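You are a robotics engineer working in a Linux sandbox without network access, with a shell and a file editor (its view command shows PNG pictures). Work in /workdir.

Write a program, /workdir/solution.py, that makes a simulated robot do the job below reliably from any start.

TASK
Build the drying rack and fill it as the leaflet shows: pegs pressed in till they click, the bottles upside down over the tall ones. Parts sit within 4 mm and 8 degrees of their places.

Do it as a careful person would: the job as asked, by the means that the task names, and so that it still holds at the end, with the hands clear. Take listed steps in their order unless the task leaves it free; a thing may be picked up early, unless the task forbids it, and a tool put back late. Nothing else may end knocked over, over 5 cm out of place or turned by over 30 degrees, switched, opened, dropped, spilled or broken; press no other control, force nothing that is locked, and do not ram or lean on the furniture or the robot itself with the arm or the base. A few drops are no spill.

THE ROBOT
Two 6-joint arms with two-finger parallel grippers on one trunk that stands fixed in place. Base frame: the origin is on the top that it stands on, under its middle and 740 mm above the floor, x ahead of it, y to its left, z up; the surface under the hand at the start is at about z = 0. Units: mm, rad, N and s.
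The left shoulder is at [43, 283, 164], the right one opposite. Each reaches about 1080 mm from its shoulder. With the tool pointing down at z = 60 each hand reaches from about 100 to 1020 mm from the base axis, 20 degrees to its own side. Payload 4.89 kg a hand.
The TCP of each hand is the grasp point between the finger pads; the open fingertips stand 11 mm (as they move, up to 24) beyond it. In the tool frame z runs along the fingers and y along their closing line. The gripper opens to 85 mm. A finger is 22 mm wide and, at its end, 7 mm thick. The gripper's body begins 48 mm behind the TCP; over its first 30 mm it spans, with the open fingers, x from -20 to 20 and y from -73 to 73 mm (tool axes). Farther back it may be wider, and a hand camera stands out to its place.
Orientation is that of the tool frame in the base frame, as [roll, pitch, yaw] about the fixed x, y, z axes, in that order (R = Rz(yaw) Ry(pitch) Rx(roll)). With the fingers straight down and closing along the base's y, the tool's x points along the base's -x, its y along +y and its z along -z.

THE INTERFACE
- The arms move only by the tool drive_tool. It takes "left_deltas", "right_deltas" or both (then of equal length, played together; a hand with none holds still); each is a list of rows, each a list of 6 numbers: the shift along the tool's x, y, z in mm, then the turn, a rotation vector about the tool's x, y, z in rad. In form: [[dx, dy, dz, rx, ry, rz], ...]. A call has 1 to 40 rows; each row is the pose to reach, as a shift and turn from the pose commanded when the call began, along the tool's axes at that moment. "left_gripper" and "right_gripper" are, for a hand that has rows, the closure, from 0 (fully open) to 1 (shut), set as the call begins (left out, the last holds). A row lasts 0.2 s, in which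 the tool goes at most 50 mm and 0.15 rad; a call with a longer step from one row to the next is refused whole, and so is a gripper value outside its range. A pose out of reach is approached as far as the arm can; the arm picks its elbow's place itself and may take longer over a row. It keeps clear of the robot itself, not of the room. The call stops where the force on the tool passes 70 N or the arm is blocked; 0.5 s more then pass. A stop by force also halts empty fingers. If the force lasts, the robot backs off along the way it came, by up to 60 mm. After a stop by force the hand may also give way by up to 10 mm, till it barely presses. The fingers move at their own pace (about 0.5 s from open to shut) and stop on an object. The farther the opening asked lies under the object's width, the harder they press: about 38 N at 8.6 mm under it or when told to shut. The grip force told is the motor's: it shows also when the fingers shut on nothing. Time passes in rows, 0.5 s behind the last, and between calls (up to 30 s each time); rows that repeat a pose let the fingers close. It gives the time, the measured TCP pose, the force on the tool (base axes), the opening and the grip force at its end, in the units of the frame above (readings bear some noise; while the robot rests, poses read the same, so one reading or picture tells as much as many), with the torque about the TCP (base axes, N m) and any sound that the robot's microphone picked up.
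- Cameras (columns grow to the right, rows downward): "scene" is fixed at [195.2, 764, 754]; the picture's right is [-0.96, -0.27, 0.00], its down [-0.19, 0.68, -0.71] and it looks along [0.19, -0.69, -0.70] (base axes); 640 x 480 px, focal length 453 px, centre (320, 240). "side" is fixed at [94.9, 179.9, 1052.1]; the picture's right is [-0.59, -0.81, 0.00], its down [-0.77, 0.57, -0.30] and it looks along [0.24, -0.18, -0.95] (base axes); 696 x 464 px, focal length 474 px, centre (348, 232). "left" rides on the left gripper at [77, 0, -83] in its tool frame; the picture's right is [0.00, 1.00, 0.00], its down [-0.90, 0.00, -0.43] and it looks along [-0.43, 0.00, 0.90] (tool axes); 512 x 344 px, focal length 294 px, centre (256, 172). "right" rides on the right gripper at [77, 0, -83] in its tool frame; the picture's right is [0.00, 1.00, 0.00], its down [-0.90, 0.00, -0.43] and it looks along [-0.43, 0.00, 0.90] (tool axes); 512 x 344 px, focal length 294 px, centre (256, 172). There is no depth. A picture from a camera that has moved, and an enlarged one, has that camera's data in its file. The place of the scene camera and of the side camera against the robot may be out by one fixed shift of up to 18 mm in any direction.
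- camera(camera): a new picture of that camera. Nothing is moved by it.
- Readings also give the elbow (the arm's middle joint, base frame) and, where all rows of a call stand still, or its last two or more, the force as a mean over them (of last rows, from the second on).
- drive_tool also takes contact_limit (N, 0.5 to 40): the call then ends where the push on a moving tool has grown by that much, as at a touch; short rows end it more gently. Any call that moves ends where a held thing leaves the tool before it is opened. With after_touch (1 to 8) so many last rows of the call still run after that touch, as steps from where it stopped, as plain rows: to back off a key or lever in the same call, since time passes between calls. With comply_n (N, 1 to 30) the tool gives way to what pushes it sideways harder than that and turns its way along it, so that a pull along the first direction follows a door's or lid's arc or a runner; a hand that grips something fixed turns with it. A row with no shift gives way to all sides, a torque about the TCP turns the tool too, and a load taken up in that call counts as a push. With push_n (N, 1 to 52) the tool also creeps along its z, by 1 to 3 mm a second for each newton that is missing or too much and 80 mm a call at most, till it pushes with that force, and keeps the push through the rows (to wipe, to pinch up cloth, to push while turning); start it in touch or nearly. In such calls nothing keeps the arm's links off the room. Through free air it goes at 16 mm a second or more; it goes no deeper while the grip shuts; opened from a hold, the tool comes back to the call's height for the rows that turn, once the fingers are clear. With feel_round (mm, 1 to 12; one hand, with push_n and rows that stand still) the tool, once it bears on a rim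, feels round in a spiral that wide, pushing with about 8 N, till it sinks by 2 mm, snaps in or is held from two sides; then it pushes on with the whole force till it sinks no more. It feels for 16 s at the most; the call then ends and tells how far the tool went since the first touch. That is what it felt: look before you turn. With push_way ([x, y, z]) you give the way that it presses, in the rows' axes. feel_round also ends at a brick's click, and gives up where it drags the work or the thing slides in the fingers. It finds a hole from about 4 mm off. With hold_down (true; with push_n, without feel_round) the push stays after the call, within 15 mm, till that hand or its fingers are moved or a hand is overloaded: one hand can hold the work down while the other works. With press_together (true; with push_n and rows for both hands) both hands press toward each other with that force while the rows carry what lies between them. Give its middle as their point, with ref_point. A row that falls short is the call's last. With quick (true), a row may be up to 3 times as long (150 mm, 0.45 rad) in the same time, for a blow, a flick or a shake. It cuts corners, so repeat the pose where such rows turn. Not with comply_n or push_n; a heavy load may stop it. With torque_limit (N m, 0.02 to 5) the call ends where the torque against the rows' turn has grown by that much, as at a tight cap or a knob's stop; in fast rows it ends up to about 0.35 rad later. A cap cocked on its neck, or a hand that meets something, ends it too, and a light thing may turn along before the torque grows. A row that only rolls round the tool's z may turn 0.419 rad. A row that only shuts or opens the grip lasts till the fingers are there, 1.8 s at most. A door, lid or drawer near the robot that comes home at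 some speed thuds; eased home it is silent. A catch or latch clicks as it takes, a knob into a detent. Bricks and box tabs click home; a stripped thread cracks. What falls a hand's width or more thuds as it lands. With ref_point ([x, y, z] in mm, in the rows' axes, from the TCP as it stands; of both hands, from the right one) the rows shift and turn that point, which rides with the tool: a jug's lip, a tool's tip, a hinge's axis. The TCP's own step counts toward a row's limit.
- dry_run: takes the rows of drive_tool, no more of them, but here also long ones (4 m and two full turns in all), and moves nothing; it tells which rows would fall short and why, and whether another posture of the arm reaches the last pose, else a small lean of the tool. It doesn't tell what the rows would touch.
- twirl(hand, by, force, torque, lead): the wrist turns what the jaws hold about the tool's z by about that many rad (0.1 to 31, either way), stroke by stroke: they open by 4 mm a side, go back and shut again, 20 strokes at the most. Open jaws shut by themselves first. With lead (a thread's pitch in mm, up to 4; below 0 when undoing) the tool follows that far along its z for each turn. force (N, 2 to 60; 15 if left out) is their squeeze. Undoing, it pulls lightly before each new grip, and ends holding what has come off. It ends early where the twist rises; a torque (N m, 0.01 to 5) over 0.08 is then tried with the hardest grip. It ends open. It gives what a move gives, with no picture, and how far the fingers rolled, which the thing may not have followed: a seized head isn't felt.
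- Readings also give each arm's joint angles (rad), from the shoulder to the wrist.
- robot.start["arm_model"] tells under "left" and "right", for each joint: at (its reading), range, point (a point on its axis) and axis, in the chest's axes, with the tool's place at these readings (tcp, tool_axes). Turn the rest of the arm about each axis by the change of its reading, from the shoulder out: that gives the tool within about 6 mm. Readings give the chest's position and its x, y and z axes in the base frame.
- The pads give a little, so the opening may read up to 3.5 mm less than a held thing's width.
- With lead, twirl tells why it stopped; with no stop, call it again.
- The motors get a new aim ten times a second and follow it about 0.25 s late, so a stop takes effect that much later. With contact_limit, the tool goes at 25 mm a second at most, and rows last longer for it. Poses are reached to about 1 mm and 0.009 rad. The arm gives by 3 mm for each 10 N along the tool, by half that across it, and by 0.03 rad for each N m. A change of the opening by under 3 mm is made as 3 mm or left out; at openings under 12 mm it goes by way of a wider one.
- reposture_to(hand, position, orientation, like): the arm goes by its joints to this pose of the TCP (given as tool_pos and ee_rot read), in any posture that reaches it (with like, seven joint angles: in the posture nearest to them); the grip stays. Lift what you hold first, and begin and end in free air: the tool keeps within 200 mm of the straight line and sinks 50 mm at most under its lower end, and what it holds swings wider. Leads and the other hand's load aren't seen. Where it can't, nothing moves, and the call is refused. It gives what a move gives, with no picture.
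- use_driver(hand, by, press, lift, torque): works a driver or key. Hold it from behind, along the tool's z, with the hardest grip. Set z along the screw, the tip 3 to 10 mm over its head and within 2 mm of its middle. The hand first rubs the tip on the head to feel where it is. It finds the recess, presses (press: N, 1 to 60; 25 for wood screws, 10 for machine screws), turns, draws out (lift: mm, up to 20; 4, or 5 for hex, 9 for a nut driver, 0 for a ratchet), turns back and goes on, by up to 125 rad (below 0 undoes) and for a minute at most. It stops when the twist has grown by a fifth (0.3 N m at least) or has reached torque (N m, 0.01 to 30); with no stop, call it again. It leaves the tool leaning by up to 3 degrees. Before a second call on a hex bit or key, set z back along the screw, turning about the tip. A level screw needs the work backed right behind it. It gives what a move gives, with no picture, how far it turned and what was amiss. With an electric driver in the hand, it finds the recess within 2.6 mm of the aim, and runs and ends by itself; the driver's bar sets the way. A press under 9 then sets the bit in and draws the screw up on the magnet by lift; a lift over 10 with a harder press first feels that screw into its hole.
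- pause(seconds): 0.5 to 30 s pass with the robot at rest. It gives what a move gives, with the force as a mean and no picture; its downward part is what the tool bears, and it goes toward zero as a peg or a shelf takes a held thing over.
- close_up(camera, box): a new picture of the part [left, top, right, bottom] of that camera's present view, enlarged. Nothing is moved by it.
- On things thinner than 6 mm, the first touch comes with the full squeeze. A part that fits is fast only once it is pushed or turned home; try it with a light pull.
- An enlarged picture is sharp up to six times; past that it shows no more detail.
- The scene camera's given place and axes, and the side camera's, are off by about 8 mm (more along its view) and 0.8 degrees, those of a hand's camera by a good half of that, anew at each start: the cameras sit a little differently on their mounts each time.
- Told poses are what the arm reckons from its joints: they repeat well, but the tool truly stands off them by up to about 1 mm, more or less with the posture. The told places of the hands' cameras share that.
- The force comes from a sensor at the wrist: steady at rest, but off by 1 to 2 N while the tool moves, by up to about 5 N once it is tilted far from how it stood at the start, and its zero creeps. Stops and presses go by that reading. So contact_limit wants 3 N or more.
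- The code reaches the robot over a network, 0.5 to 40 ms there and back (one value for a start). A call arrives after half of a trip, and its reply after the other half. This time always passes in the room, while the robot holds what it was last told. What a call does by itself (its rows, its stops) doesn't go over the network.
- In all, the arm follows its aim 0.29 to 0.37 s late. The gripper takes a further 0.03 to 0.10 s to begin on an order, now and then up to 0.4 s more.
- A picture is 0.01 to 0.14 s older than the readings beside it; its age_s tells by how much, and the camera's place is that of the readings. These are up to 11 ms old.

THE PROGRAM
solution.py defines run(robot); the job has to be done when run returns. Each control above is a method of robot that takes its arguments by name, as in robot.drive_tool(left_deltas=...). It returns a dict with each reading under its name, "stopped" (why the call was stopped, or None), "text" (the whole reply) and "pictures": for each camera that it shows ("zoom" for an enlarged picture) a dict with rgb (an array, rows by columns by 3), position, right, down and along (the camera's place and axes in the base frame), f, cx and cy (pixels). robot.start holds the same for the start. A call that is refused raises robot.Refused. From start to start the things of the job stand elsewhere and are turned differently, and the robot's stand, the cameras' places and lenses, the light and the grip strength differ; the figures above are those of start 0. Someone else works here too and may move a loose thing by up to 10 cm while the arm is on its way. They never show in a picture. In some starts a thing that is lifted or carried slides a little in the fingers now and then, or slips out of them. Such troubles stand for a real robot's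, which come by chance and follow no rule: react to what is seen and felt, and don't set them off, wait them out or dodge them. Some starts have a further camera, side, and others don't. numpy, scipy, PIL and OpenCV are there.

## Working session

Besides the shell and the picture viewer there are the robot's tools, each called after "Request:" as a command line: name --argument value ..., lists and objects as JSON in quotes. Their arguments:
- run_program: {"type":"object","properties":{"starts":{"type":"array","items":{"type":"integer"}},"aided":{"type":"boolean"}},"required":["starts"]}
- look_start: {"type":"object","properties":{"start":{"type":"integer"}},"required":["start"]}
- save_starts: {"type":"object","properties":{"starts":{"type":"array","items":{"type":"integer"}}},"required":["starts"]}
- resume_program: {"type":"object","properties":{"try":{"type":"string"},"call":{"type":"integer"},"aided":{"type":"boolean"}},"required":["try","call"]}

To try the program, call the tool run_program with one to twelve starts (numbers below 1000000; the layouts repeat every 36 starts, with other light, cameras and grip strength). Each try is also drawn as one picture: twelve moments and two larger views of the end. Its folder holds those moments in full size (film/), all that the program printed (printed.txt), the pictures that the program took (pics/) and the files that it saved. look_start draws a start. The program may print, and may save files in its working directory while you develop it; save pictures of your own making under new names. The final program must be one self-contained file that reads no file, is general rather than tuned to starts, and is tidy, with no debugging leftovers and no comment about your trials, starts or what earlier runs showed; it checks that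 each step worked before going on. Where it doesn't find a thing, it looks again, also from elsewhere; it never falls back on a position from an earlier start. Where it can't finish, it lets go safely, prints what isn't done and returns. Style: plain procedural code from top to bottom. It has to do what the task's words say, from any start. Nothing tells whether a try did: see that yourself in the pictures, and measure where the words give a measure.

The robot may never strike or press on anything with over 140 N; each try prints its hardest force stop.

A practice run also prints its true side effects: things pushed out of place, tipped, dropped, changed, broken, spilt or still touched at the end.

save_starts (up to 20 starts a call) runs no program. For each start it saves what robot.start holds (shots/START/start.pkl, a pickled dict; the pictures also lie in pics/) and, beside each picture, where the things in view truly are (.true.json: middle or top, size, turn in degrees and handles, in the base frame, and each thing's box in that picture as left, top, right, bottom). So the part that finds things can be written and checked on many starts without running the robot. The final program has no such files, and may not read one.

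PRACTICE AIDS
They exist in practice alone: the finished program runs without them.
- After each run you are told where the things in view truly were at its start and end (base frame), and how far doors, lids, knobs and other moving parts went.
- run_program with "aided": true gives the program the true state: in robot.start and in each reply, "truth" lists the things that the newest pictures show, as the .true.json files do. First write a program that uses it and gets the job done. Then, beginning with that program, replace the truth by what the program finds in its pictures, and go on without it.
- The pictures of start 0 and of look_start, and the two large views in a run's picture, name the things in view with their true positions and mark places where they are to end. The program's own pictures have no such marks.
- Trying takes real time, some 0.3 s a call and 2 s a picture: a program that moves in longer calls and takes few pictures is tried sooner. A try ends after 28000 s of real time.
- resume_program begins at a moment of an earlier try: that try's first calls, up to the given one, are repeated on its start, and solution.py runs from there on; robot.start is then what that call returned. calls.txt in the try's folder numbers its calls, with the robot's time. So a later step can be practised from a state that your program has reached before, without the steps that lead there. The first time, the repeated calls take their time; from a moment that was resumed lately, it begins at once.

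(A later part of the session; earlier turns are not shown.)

Request:
run_program --starts '[9,19,4,33,7,2]' --aided true

```text
start 9: the program ran to its end; ended at 1627 s after 1228 calls; force stops 0; side effects: dr brush is still touched; picture: runs/031_start9/film.png
truly, at the start (base frame, mm): white peg deck middle [410.0, 350.0, 24.0], turned -90.0 degrees; small blue bottle middle [472.0, 2.0, 62.0], turned -102.0 degrees; small blue bottle middle [438.0, -299.0, 62.0], turned 101.0 degrees; small blue bottle middle [249.0, -395.0, 21.0], turned -4.0 degrees; black collar middle [257.0, 375.0, 15.0], turned 86.0 degrees; orange seal middle [315.0, -100.0, 17.0], turned -90.0 degrees; black collar middle [201.0, 175.0, 15.0], turned 4.0 degrees; orange seal middle [315.0, -175.0, 17.0], turned -90.0 degrees; teal brush holder middle [146.0, -271.0, 16.0], turned -97.0 degrees; pink neck brush middle [382.0, -255.0, 70.0], turned -90.0 degrees; tall green peg middle [230.0, -90.0, 51.0], turned -90.0 degrees; tall green peg middle [230.0, -145.0, 51.0], turned -90.0 degrees; tall green peg middle [230.0, -200.0, 51.0], turned -90.0 degrees; short yellow peg middle [167.0, 382.0, 6.0], turned -102.0 degrees; short yellow peg middle [203.0, 361.0, 12.0], turned -62.0 degrees; short yellow peg middle [278.0, 452.0, 12.0], turned -63.0 degrees
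truly, at the end (base frame, mm): white peg deck middle [318.0, 80.0, 36.0], turned -90.0 degrees; small blue bottle middle [358.0, 164.0, 79.0], turned -124.0 degrees; small blue bottle middle [360.0, 107.0, 79.0], turned -138.0 degrees; small blue bottle middle [359.0, 49.0, 79.0], turned -76.0 degrees; black collar middle [277.0, 108.0, 32.0], turned 72.0 degrees; orange seal middle [276.0, 52.0, 26.0], turned -73.0 degrees; black collar middle [277.0, 161.0, 32.0], turned 4.0 degrees; orange seal middle [276.0, -2.0, 26.0], turned -62.0 degrees; teal brush holder middle [358.0, -5.0, 54.0], turned 144.0 degrees; pink neck brush middle [358.0, -5.0, 264.0], turned -45.0 degrees; tall green peg middle [358.0, 164.0, 67.0], turned -75.0 degrees; tall green peg middle [358.0, 106.0, 67.0], turned -75.0 degrees; tall green peg middle [358.0, 48.0, 67.0], turned -76.0 degrees; short yellow peg middle [276.0, -1.0, 48.0], turned -11.0 degrees; short yellow peg middle [276.0, 53.0, 48.0], turned 131.0 degrees; short yellow peg middle [276.0, 107.0, 48.0], turned 85.0 degrees
Trouble: the right arm fell short of its goal.
Trouble: the bottle is no longer where it was.
Trouble: the brush has slid in the right hand.
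Trouble: the brush does not go into its place.
Trouble: the brush does not go into its place.
Trouble: the brush does not go into its place.
Trouble: the brush does not go into its place.
Trouble: the brush does not go into its place.
Trouble: the brush does not go into its place.
Trouble: the brush does not go into its place.
Trouble: the brush does not go into its place.
Trouble: the brush does not go into its place.
Trouble: the brush does not go into its place.
Trouble: the brush does not go into its place.
Trouble: the brush does not go into its place.
Trouble: the brush does not go into its place.
Trouble: the brush does not go into its place.
Trouble: the brush does not go into its place.
Trouble: the brush does not go into its place.
Trouble: the brush does not go into its place.
Trouble: the brush does not go into its place.
aborted too many troubles

start 19: the program ran to its end; ended at 1386 s after 1015 calls; force stops 0; side effects: none; picture: runs/031_start19/film.png
truly, at the start (base frame, mm): white peg deck middle [410.0, 250.0, 24.0], turned -90.0 degrees; small blue bottle middle [472.0, -117.0, 62.0], turned -20.0 degrees; small blue bottle middle [323.0, -332.0, 62.0], turned -179.0 degrees; small blue bottle middle [389.0, -302.0, 62.0], turned -171.0 degrees; black collar middle [163.0, 272.0, 9.0], turned 92.0 degrees; orange seal middle [315.0, -200.0, 17.0], turned -90.0 degrees; black collar middle [186.0, 386.0, 12.0], turned -84.0 degrees; orange seal middle [315.0, -275.0, 17.0], turned -90.0 degrees; teal brush holder middle [73.0, -306.0, 31.0], turned -134.0 degrees; pink neck brush middle [382.0, -355.0, 70.0], turned -90.0 degrees; tall green peg middle [230.0, -190.0, 51.0], turned -90.0 degrees; tall green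 peg middle [230.0, -245.0, 51.0], turned -90.0 degrees; tall green peg middle [230.0, -300.0, 51.0], turned -90.0 degrees; short yellow peg middle [254.0, 371.0, 12.0], turned -82.0 degrees; short yellow peg middle [296.0, 327.0, 12.0], turned 46.0 degrees; short yellow peg middle [291.0, 372.0, 12.0], turned 4.0 degrees
truly, at the end (base frame, mm): white peg deck middle [318.0, -21.0, 36.0], turned -90.0 degrees; small blue bottle middle [357.0, 4.0, 79.0], turned -157.0 degrees; small blue bottle middle [358.0, 63.0, 79.0], turned 151.0 degrees; small blue bottle middle [358.0, -54.0, 79.0], turned 22.0 degrees; black collar middle [276.0, 60.0, 32.0], turned 61.0 degrees; orange seal middle [276.0, -48.0, 26.0], turned -77.0 degrees; black collar middle [276.0, 5.0, 32.0], turned 50.0 degrees; orange seal middle [276.0, -102.0, 26.0], turned -60.0 degrees; pink neck brush middle [359.0, -107.0, 91.0], turned -16.0 degrees; tall green peg middle [357.0, 63.0, 67.0], turned -76.0 degrees; tall green peg middle [357.0, 4.0, 67.0], turned -60.0 degrees; tall green peg middle [358.0, -53.0, 67.0], turned -75.0 degrees; short yellow peg middle [276.0, 60.0, 48.0], turned 6.0 degrees; short yellow peg middle [276.0, -48.0, 48.0], turned -58.0 degrees; short yellow peg middle [276.0, 6.0, 48.0], turned -21.0 degrees; short yellow peg middle [276.0, -102.0, 48.0], turned 149.0 degrees
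Trouble: the green peg lies otherwise than it seemed.
Trouble: the collar lies otherwise than it seemed.
Trouble: the seal is no longer where it was.
Trouble: the bottle lies otherwise than it seemed.
Trouble: the brush has slid in the right hand.
The rack is built and filled.

start 4: the program ran to its end; ended at 1722 s after 805 calls; force stops 0; side effects: none; picture: runs/031_start4/film.png
truly, at the start (base frame, mm): white peg deck middle [428.0, 426.0, 24.0], turned 90.0 degrees; small blue bottle middle [467.0, 61.0, 62.0], turned -142.0 degrees; small blue bottle middle [377.0, -267.0, 62.0], turned -175.0 degrees; small blue bottle middle [455.0, -175.0, 62.0], turned 57.0 degrees; black collar middle [182.0, 451.0, 13.0], turned -102.0 degrees; orange seal middle [315.0, -50.0, 17.0], turned -90.0 degrees; black collar middle [299.0, 365.0, 15.0], turned -100.0 degrees; orange seal middle [315.0, -125.0, 17.0], turned -90.0 degrees; teal brush holder middle [214.0, -237.0, 37.0], turned 89.0 degrees; pink neck brush middle [382.0, -205.0, 70.0], turned -90.0 degrees; tall green peg middle [230.0, -40.0, 51.0], turned -90.0 degrees; tall green peg middle [230.0, -95.0, 51.0], turned -90.0 degrees; tall green peg middle [230.0, -150.0, 51.0], turned -90.0 degrees; short yellow peg middle [304.0, 507.0, 12.0], turned -9.0 degrees; short yellow peg middle [212.0, 398.0, 12.0], turned -72.0 degrees; short yellow peg middle [272.0, 428.0, 12.0], turned 71.0 degrees
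truly, at the end (base frame, mm): white peg deck middle [318.0, 129.0, 36.0], turned -90.0 degrees; small blue bottle middle [467.0, 61.0, 62.0], turned -142.0 degrees; small blue bottle middle [377.0, -267.0, 62.0], turned -175.0 degrees; small blue bottle middle [455.0, -175.0, 62.0], turned 57.0 degrees; black collar middle [182.0, 451.0, 13.0], turned -102.0 degrees; orange seal middle [315.0, -50.0, 17.0], turned -90.0 degrees; black collar middle [299.0, 365.0, 15.0], turned -100.0 degrees; orange seal middle [315.0, -125.0, 17.0], turned -90.0 degrees; teal brush holder middle [214.0, -237.0, 37.0], turned 89.0 degrees; pink neck brush middle [382.0, -205.0, 70.0], turned -90.0 degrees; tall green peg middle [358.0, 213.0, 67.0], turned -146.0 degrees; tall green peg middle [357.0, 155.0, 67.0], turned -90.0 degrees; tall green peg middle [358.0, 97.0, 67.0], turned -60.0 degrees; short yellow peg middle [304.0, 507.0, 12.0], turned -9.0 degrees; short yellow peg middle [441.0, -64.0, 13.0], turned 95.0 degrees; short yellow peg middle [276.0, 210.0, 48.0], turned 132.0 degrees
Trouble: the left arm was stopped: stopped in row 5 (left hand): the held thing left the tool; the commanded pose is now the measured one.
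Trouble: the deck has slipped out of the left hand.
Trouble: the left arm was stopped: stopped in row 7 (left hand): the held thing left the tool; the commanded pose is now the measured one.
Trouble: the deck has slipped out of the left hand.
Trouble: the deck has slid in the left hand.
Trouble: the right arm was stopped: stopped in row 6 (right hand): the held thing left the tool; the commanded pose is now the measured one.
Trouble: the green peg has slipped out of the right hand.
Stopping: the yellow peg could not be put in.
Not in place: yellow peg, yellow peg, yellow peg, holder, collar, collar, seal, seal, bottle, bottle, bottle, brush.

start 33: the program ran to its end; ended at 1469 s after 1053 calls; force stops 0; side effects: none; picture: runs/031_start33/film.png
truly, at the start (base frame, mm): white peg deck middle [410.0, 350.0, 24.0], turned -90.0 degrees; small blue bottle middle [450.0, 31.0, 62.0], turned -178.0 degrees; small blue bottle middle [448.0, -156.0, 62.0], turned -29.0 degrees; small blue bottle middle [351.0, -390.0, 21.0], turned -10.0 degrees; black collar middle [285.0, 449.0, 15.0], turned 87.0 degrees; orange seal middle [315.0, -100.0, 17.0], turned -90.0 degrees; black collar middle [190.0, 207.0, 14.0], turned 144.0 degrees; orange seal middle [315.0, -175.0, 17.0], turned -90.0 degrees; teal brush holder middle [309.0, -300.0, 37.0], turned 141.0 degrees; pink neck brush middle [382.0, -255.0, 70.0], turned -90.0 degrees; tall green peg middle [230.0, -90.0, 51.0], turned -90.0 degrees; tall green peg middle [230.0, -145.0, 51.0], turned -90.0 degrees; tall green peg middle [230.0, -200.0, 51.0], turned -90.0 degrees; short yellow peg middle [169.0, 463.0, 6.0], turned 135.0 degrees; short yellow peg middle [186.0, 346.0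, 6.0], turned -92.0 degrees; short yellow peg middle [183.0, 384.0, 10.0], turned 138.0 degrees
truly, at the end (base frame, mm): white peg deck middle [318.0, 78.0, 36.0], turned -90.0 degrees; small blue bottle middle [358.0, 163.0, 79.0], turned -82.0 degrees; small blue bottle middle [358.0, 104.0, 79.0], turned -167.0 degrees; small blue bottle middle [358.0, 46.0, 79.0], turned 90.0 degrees; black collar middle [275.0, 107.0, 32.0], turned 12.0 degrees; orange seal middle [276.0, 51.0, 26.0], turned -75.0 degrees; black collar middle [276.0, 160.0, 32.0], turned 161.0 degrees; orange seal middle [276.0, -2.0, 26.0], turned -61.0 degrees; teal brush holder middle [357.0, -7.0, 54.0], turned -172.0 degrees; pink neck brush middle [358.0, -6.0, 91.0], turned -45.0 degrees; tall green peg middle [358.0, 162.0, 67.0], turned -76.0 degrees; tall green peg middle [358.0, 104.0, 67.0], turned -75.0 degrees; tall green peg middle [357.0, 45.0, 67.0], turned -77.0 degrees; short yellow peg middle [276.0, -3.0, 48.0], turned -23.0 degrees; short yellow peg middle [276.0, 51.0, 48.0], turned -4.0 degrees; short yellow peg middle [276.0, 105.0, 49.0], turned 79.0 degrees
Trouble: the yellow peg lies otherwise than it seemed.
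Trouble: the yellow peg is no longer where it was.
Trouble: the left arm was stopped: stopped in row 13 (left hand): the held thing left the tool; the commanded pose is now the measured one.
Trouble: the yellow peg has slipped out of the left hand.
Trouble: the bottle lies otherwise than it seemed.
Trouble: the brush does not go into its place.
The rack is built and filled.

start 7: the program ran to its end; ended at 1528 s after 1207 calls; force stops 0; side effects: none; picture: runs/031_start7/film.png
truly, at the start (base frame, mm): white peg deck middle [360.0, 250.0, 24.0], turned -90.0 degrees; small blue bottle middle [434.0, -126.0, 62.0], turned 50.0 degrees; small blue bottle middle [388.0, -272.0, 62.0], turned 125.0 degrees; small blue bottle middle [392.0, -377.0, 62.0], turned 77.0 degrees; black collar middle [247.0, 243.0, 15.0], turned -80.0 degrees; orange seal middle [265.0, -200.0, 17.0], turned -90.0 degrees; black collar middle [180.0, 177.0, 15.0], turned 2.0 degrees; orange seal middle [265.0, -275.0, 17.0], turned -90.0 degrees; teal brush holder middle [250.0, -396.0, 37.0], turned 151.0 degrees; pink neck brush middle [332.0, -355.0, 70.0], turned -90.0 degrees; tall green peg middle [180.0, -190.0, 51.0], turned -90.0 degrees; tall green peg middle [180.0, -245.0, 51.0], turned -90.0 degrees; tall green peg middle [180.0, -300.0, 51.0], turned -90.0 degrees; short yellow peg middle [116.0, 321.0, 6.0], turned -21.0 degrees; short yellow peg middle [129.0, 240.0, 6.0], turned -145.0 degrees; short yellow peg middle [203.0, 233.0, 12.0], turned 50.0 degrees
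truly, at the end (base frame, mm): white peg deck middle [416.0, -51.0, 32.0], turned -90.0 degrees; small blue bottle middle [493.0, -198.0, 57.0], turned 33.0 degrees; small blue bottle middle [396.0, -276.0, 62.0], turned 126.0 degrees; small blue bottle middle [401.0, -381.0, 62.0], turned 77.0 degrees; black collar middle [249.0, 238.0, 15.0], turned -80.0 degrees; orange seal middle [271.0, -205.0, 17.0], turned -89.0 degrees; black collar middle [183.0, 171.0, 15.0], turned 3.0 degrees; orange seal middle [272.0, -280.0, 17.0], turned -89.0 degrees; teal brush holder middle [258.0, -401.0, 37.0], turned 152.0 degrees; pink neck brush middle [340.0, -359.0, 70.0], turned -89.0 degrees; tall green peg middle [461.0, 33.0, 56.0], turned -76.0 degrees; tall green peg middle [461.0, -25.0, 56.0], turned -63.0 degrees; tall green peg middle [463.0, -84.0, 56.0], turned -69.0 degrees; short yellow peg middle [116.0, 321.0, 6.0], turned -21.0 degrees; short yellow peg middle [363.0, 175.0, 13.0], turned -89.0 degrees; short yellow peg middle [377.0, -23.0, 52.0], turned 82.0 degrees
Trouble: the deck has slid in the left hand.
Trouble: something is in the way to the green peg.
Trouble: the right arm was stopped: stopped in row 20 (right hand): the arm was blocked (upper arm on something outside); the commanded pose is now the measured one.
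Trouble: the green peg is no longer where it was.
Trouble: the green peg is no longer where it was.
Trouble: the yellow peg does not go into its place.
Trouble: the yellow peg has slid in the right hand.
Trouble: the yellow peg does not go into its place.
Trouble: the yellow peg does not go into its place.
Trouble: the deck has come out of the tray.
Trouble: the left arm was stopped: stopped in row 7 (left hand): the held thing left the tool; the commanded pose is now the measured one.
Trouble: the deck has slipped out of the left hand.
Stopping: the deck could not be put in.
Not in place: deck, yellow peg, yellow peg, holder, collar, collar, seal, seal, bottle, bottle, bottle, brush.

start 2: the program ran to its end; ended at 1255 s after 926 calls; force stops 0; side effects: none; picture: runs/031_start2/film.png
truly, at the start (base frame, mm): white peg deck middle [427.0, 279.0, 24.0], turned 90.0 degrees; small blue bottle middle [436.0, 60.0, 62.0], turned -95.0 degrees; small blue bottle middle [581.0, -252.0, 21.0], turned -102.0 degrees; small blue bottle middle [467.0, -363.0, 62.0], turned -172.0 degrees; black collar middle [287.0, 337.0, 15.0], turned 28.0 degrees; orange seal middle [315.0, -150.0, 17.0], turned -90.0 degrees; black collar middle [285.0, 180.0, 15.0], turned -92.0 degrees; orange seal middle [315.0, -225.0, 17.0], turned -90.0 degrees; teal brush holder middle [273.0, -353.0, 37.0], turned -172.0 degrees; pink neck brush middle [382.0, -305.0, 70.0], turned -90.0 degrees; tall green peg middle [230.0, -140.0, 51.0], turned -90.0 degrees; tall green peg middle [230.0, -195.0, 51.0], turned -90.0 degrees; tall green peg middle [230.0, -250.0, 51.0], turned -90.0 degrees; short yellow peg middle [177.0, 388.0, 8.0], turned 111.0 degrees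; short yellow peg middle [223.0, 363.0, 12.0], turned 40.0 degrees; short yellow peg middle [225.0, 419.0, 12.0], turned -75.0 degrees
truly, at the end (base frame, mm): white peg deck middle [318.0, 29.0, 36.0], turned -90.0 degrees; small blue bottle middle [359.0, 114.0, 79.0], turned 171.0 degrees; small blue bottle middle [358.0, 55.0, 79.0], turned -99.0 degrees; small blue bottle middle [359.0, -4.0, 79.0], turned 128.0 degrees; black collar middle [276.0, 55.0, 32.0], turned 72.0 degrees; orange seal middle [276.0, 1.0, 26.0], turned -74.0 degrees; black collar middle [276.0, 110.0, 32.0], turned -108.0 degrees; orange seal middle [277.0, -53.0, 26.0], turned -153.0 degrees; teal brush holder middle [359.0, -57.0, 54.0], turned -172.0 degrees; pink neck brush middle [359.0, -56.0, 91.0], turned -45.0 degrees; tall green peg middle [358.0, 113.0, 67.0], turned -78.0 degrees; tall green peg middle [358.0, 55.0, 67.0], turned -75.0 degrees; tall green peg middle [358.0, -3.0, 67.0], turned -60.0 degrees; short yellow peg middle [277.0, 1.0, 48.0], turned 109.0 degrees; short yellow peg middle [276.0, 55.0, 48.0], turned 55.0 degrees; short yellow peg middle [277.0, -53.0, 48.0], turned -18.0 degrees
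Trouble: the deck has slid in the left hand.
Trouble: the yellow peg was not clearly seen in the left hand.
Trouble: the left arm was stopped: stopped in row 14 (left hand): the held thing left the tool; the commanded pose is now the measured one.
Trouble: the yellow peg has slipped out of the left hand.
The rack is built and filled.
```

```bash
cd /workdir; ls; ls runs 2>/dev/null | tail -20; wc -l dev/p*.py; cat lg.sh build.sh; cat dev/dbg.py dev/e7.py
```

```text
__pycache__
build.sh
dev
lg.sh
m.png
m2.png
montage.py
pics
runs
shots
solution.py
start0
truth.py
024_start9
025_start12
026_start12
027_start6
028_start6
029_start0
029_start12
029_start19
029_start2
029_start33
029_start4
029_start7
029_start9
030_start12
031_start19
031_start2
031_start33
031_start4
031_start7
031_start9
   475 dev/p1_geometry.py
   102 dev/p2_motion.py
   253 dev/p3_vision.py
   271 dev/p4_finding.py
   279 dev/p5_planning.py
   638 dev/p6_handling.py
    15 dev/pegs.py
    14 dev/pix.py
  2047 total
#!/bin/bash
# lg.sh run from to
grep -v "^look_round" runs/$1*/log.txt | sed 's/  */ /g; s/\[ /[/g; s/ \]/]/g; s/stopped in row [0-9]* ([a-z]* hand): //' | cut -c1-200 | grep -n "" | sed -n "$2,$3p"
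#!/bin/bash
# build.sh [extra files] -> solution.py
cd /workdir; cat dev/p[0-9]_*.py $(for f in "$@"; do echo dev/$f.py; done) > solution.py; python3 -m py_compile solution.py && wc -l solution.py


# ======== debug
import pickle, time, os
np.set_printoptions(suppress=True, precision=2, linewidth=200)
VIEWS = []
_make_view = make_view
def make_view(hand, shot, rgb):
    v = _make_view(hand, shot, rgb); v['id'] = len(VIEWS)
    VIEWS.append(dict(hand=hand, rgb=cv2.imencode('.jpg', rgb[..., ::-1], [1, 97])[1], mount=v['mount'], f=v['f'], centre=v['centre'], now={k: x for k, x in job['now'].items() if k not in ('pictures', 'text', 'truth')},
        correction=dict(job['correction']), balance=dict(job['balance']), things=[{k: x for k, x in t.items() if k != 'views'} for t in job['things']], load={h: l and dict(l) for h, l in job['load'].items()}, truth=job.get('truth'), call=job['robot'].n))
    return v
class Spy:
    def __init__(s, r, n=0): s.r = r; s.n = n; s.start = r.start; s.Refused = r.Refused; s.loud = False
    def __getattr__(s, name):
        def call(**k):
            out = getattr(s.r, name)(**k); s.n += 1
            if 'truth' in out: job['truth'] = out['truth']
            if name == 'drive_tool' and (s.loud or out['stopped'] or 'push_n' in k or len([l for l in out['text'].split('\n') if not l.startswith(('left_', 'right_', 'chest', 'time', 'left joints allow', 'right joints allow', 'head pan'))])):
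                h = 'left' if 'left_deltas' in k else 'right'
                extra = [l for l in out['text'].split('\n') if not l.startswith(('left_', 'right_', 'chest', 'time', 'left joints allow', 'right joints allow', 'head pan'))]
                log(f"   #{s.n} {h} { {a: round(b, 2) for a, b in k.items() if 'deltas' not in a and 'way' not in a} } pos {np.array(out[h+'_tool_pos'])} F {np.array(out[h+'_contact_force'])} gap {out[h+'_finger_gap']} grip {out[h+'_grip_force']} | {' / '.join(extra).replace('the force on the tool changed by as much as was asked; the commanded pose now lies on the row\'s line, as far along as the tool got', 'touch')[:300]}")
            return out
        return call
def dump():
    pickle.dump(VIEWS, open('views.pkl', 'wb'))
def checkpoint(name):
    st = {k: v for k, v in job.items() if k not in ('robot', 'now')}
    st['things'] = [dict(t, views=[]) if 'views' in t else t for t in st['things']]
    pickle.dump((job['robot'].n, st), open(f'cp_{name}.pkl', 'wb')); log('checkpoint', name, 'call', job['robot'].n, 'time', job['now']['time'])
def init(robot):
    job.clear()
    job.update(robot=Spy(robot), now=robot.start, lost=None, troubled=False, tried=[], clicked=False, things=[], fixtures=[], calibrated=set(), random=np.random.default_rng(0), load=dict.fromkeys(HANDS),
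               correction=dict.fromkeys(HANDS, np.eye(4)), balance=dict.fromkeys(HANDS, np.ones(3)), focal={h: robot.start['pictures'][h]['f'] if h in robot.start.get('pictures',{}) else 293.9 for h in HANDS})
def restore(robot, path):
    n, st = pickle.load(open(path, 'rb')); job.clear(); job.update(tried=[], clicked=False, troubled=False); job.update(st, robot=Spy(robot, n), now=robot.start, lost=None)
def pp(T): return f"{T[:3,3]} z{T[:3,2].round(3)} yaw {np.degrees(np.arctan2(T[1,0],T[0,0])):.2f}"
def corr(h): return np.hstack(steps(np.eye(4), job['correction'][h])) * [1, 1, 1, 57, 57, 57]
def restore_view(robot, path, i):
    v = pickle.load(open(path, 'rb'))[i]; init(robot); job['robot'].n = v['call']
    job.update(correction=v['correction'], balance=v['balance'], load=v['load'], things=v['things'], calibrated=set(HANDS)); set_fixtures(known('tray')[0]['pose'])

LOG = open('log.txt', 'w')
def log(*a): print(*a, file=LOG, flush=True)
def diff(a, b): return f"d{place_of(b) - place_of(a)} {angle(a['pose'][:3,2], b['pose'][:3,2]):.1f}deg"
def wrap(name, before=None, after=None):
    f = globals()[name]
    def g(*a, **k):
        if before: before(*a, **k)
        r = f(*a, **k)
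        if after: after(r, *a, **k)
        return r
    globals()[name] = g
import sys
def _fit_after(r, thing, views, *a, **k):
    who = sys._getframe(2).f_code.co_name
    if who in ('take', 'check_grip', 'find_in_hand', 'is_seated', 'refit_deck', 'calibrate', 'measure_tray', 'press_on_top'):
        log(f"   fit {who} {thing['kind']} v{[v.get('id') for v in views]} {place_of(r)} {diff(thing, r)} m{r['match']:.2f} s{r['in sight']:.2f}", corr(views[0]['hand']) if who == 'calibrate' else '')
wrap('fit', after=_fit_after)
wrap('plan', after=lambda w, t, *a: log(f"  plan {t['kind']} {place_of(t)} z{t['pose'][:3,2]} m{t.get('match', 0):.2f}:", w and f"{w['hand']} {w['use']} lean {angle(w['pose'][:3,2], -Z):.0f} pitch {angle(w['grip'][:3,2], -Z):.0f} grip {w['grip'][:3,3]} open {w['opening']}"))
wrap('close_on', after=lambda r, h, pose, kind, grip: log(f"   close {h} {r} err {steps(pose, tool(h))[0]} gap {gap(h)} grip {job['now'][h + '_grip_force']} F {job['now'][h + '_contact_force']}"))
for _n in ('take', 'put', 'hand_over', 'lay_aside', 'press_on_top', 'calibrate', 'survey', 'inspect', 'clear_hands'):
    wrap(_n, before=lambda *a, _n=_n, **k: log(f"{_n} {[x for x in a if isinstance(x, (str, tuple))]} #{job['robot'].n} t{job['now']['time']:.0f}"))
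wrap('let_go', before=lambda h, o: log(f"   let go at {place_of(held(h))} tilt {angle(held(h)['pose'][:3,2], Z):.1f} lean {angle(tool(h)[:3,2], -Z):.0f} F {job['now'][h + '_contact_force']}"))
wrap('scan', after=lambda r, v: log(f"  scan v{v.get('id')} {v['hand']}", {k: len(loose(k)) for k in COLOUR if loose(k)}))
_print = print
def print(*a, **k):
    if 'file' not in k: _print('!!', *a, f"#{job['robot'].n}", file=LOG, flush=True)
    _print(*a, **k)

class Abort(Exception): pass
TROUBLES = [0, 14]
def _count(ok, *a):
    TROUBLES[0] += not ok
    if TROUBLES[0] > TROUBLES[1]: raise Abort('too many troubles')
wrap('attempt', after=_count)
wrap('put', after=lambda r, *a: checkpoint(16 - len(undone())) if not os.path.exists(f'cp_{16 - len(undone())}.pkl') else None)
wrap('survey', after=lambda r, least, kinds: checkpoint('surveyed') if least > 1 else None)
wrap('is_seated', after=lambda r, kind, seat, v: log('   seated', kind, seat, r))
wrap('right_way_round', after=lambda r, t, v: log('   upended', t['kind']) if r['pose'][:3, 2] @ t['pose'][:3, 2] < 0 else None)
wrap('push_in', before=lambda h, pose: log('   aim', pose[:3, 3], tool(h)[:3, 3], force_on(h)))
TROUBLES[1] = 20
_run = run
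def run(robot):
    try:
        _run(Spy(robot))
    except Abort as a:
        print('aborted', a)
    finally:
        dump(); import resource; log('end', job['robot'].n, job['now']['time'], 'MB', resource.getrusage(0).ru_maxrss / 1e3, 'cpu', time.process_time())
```

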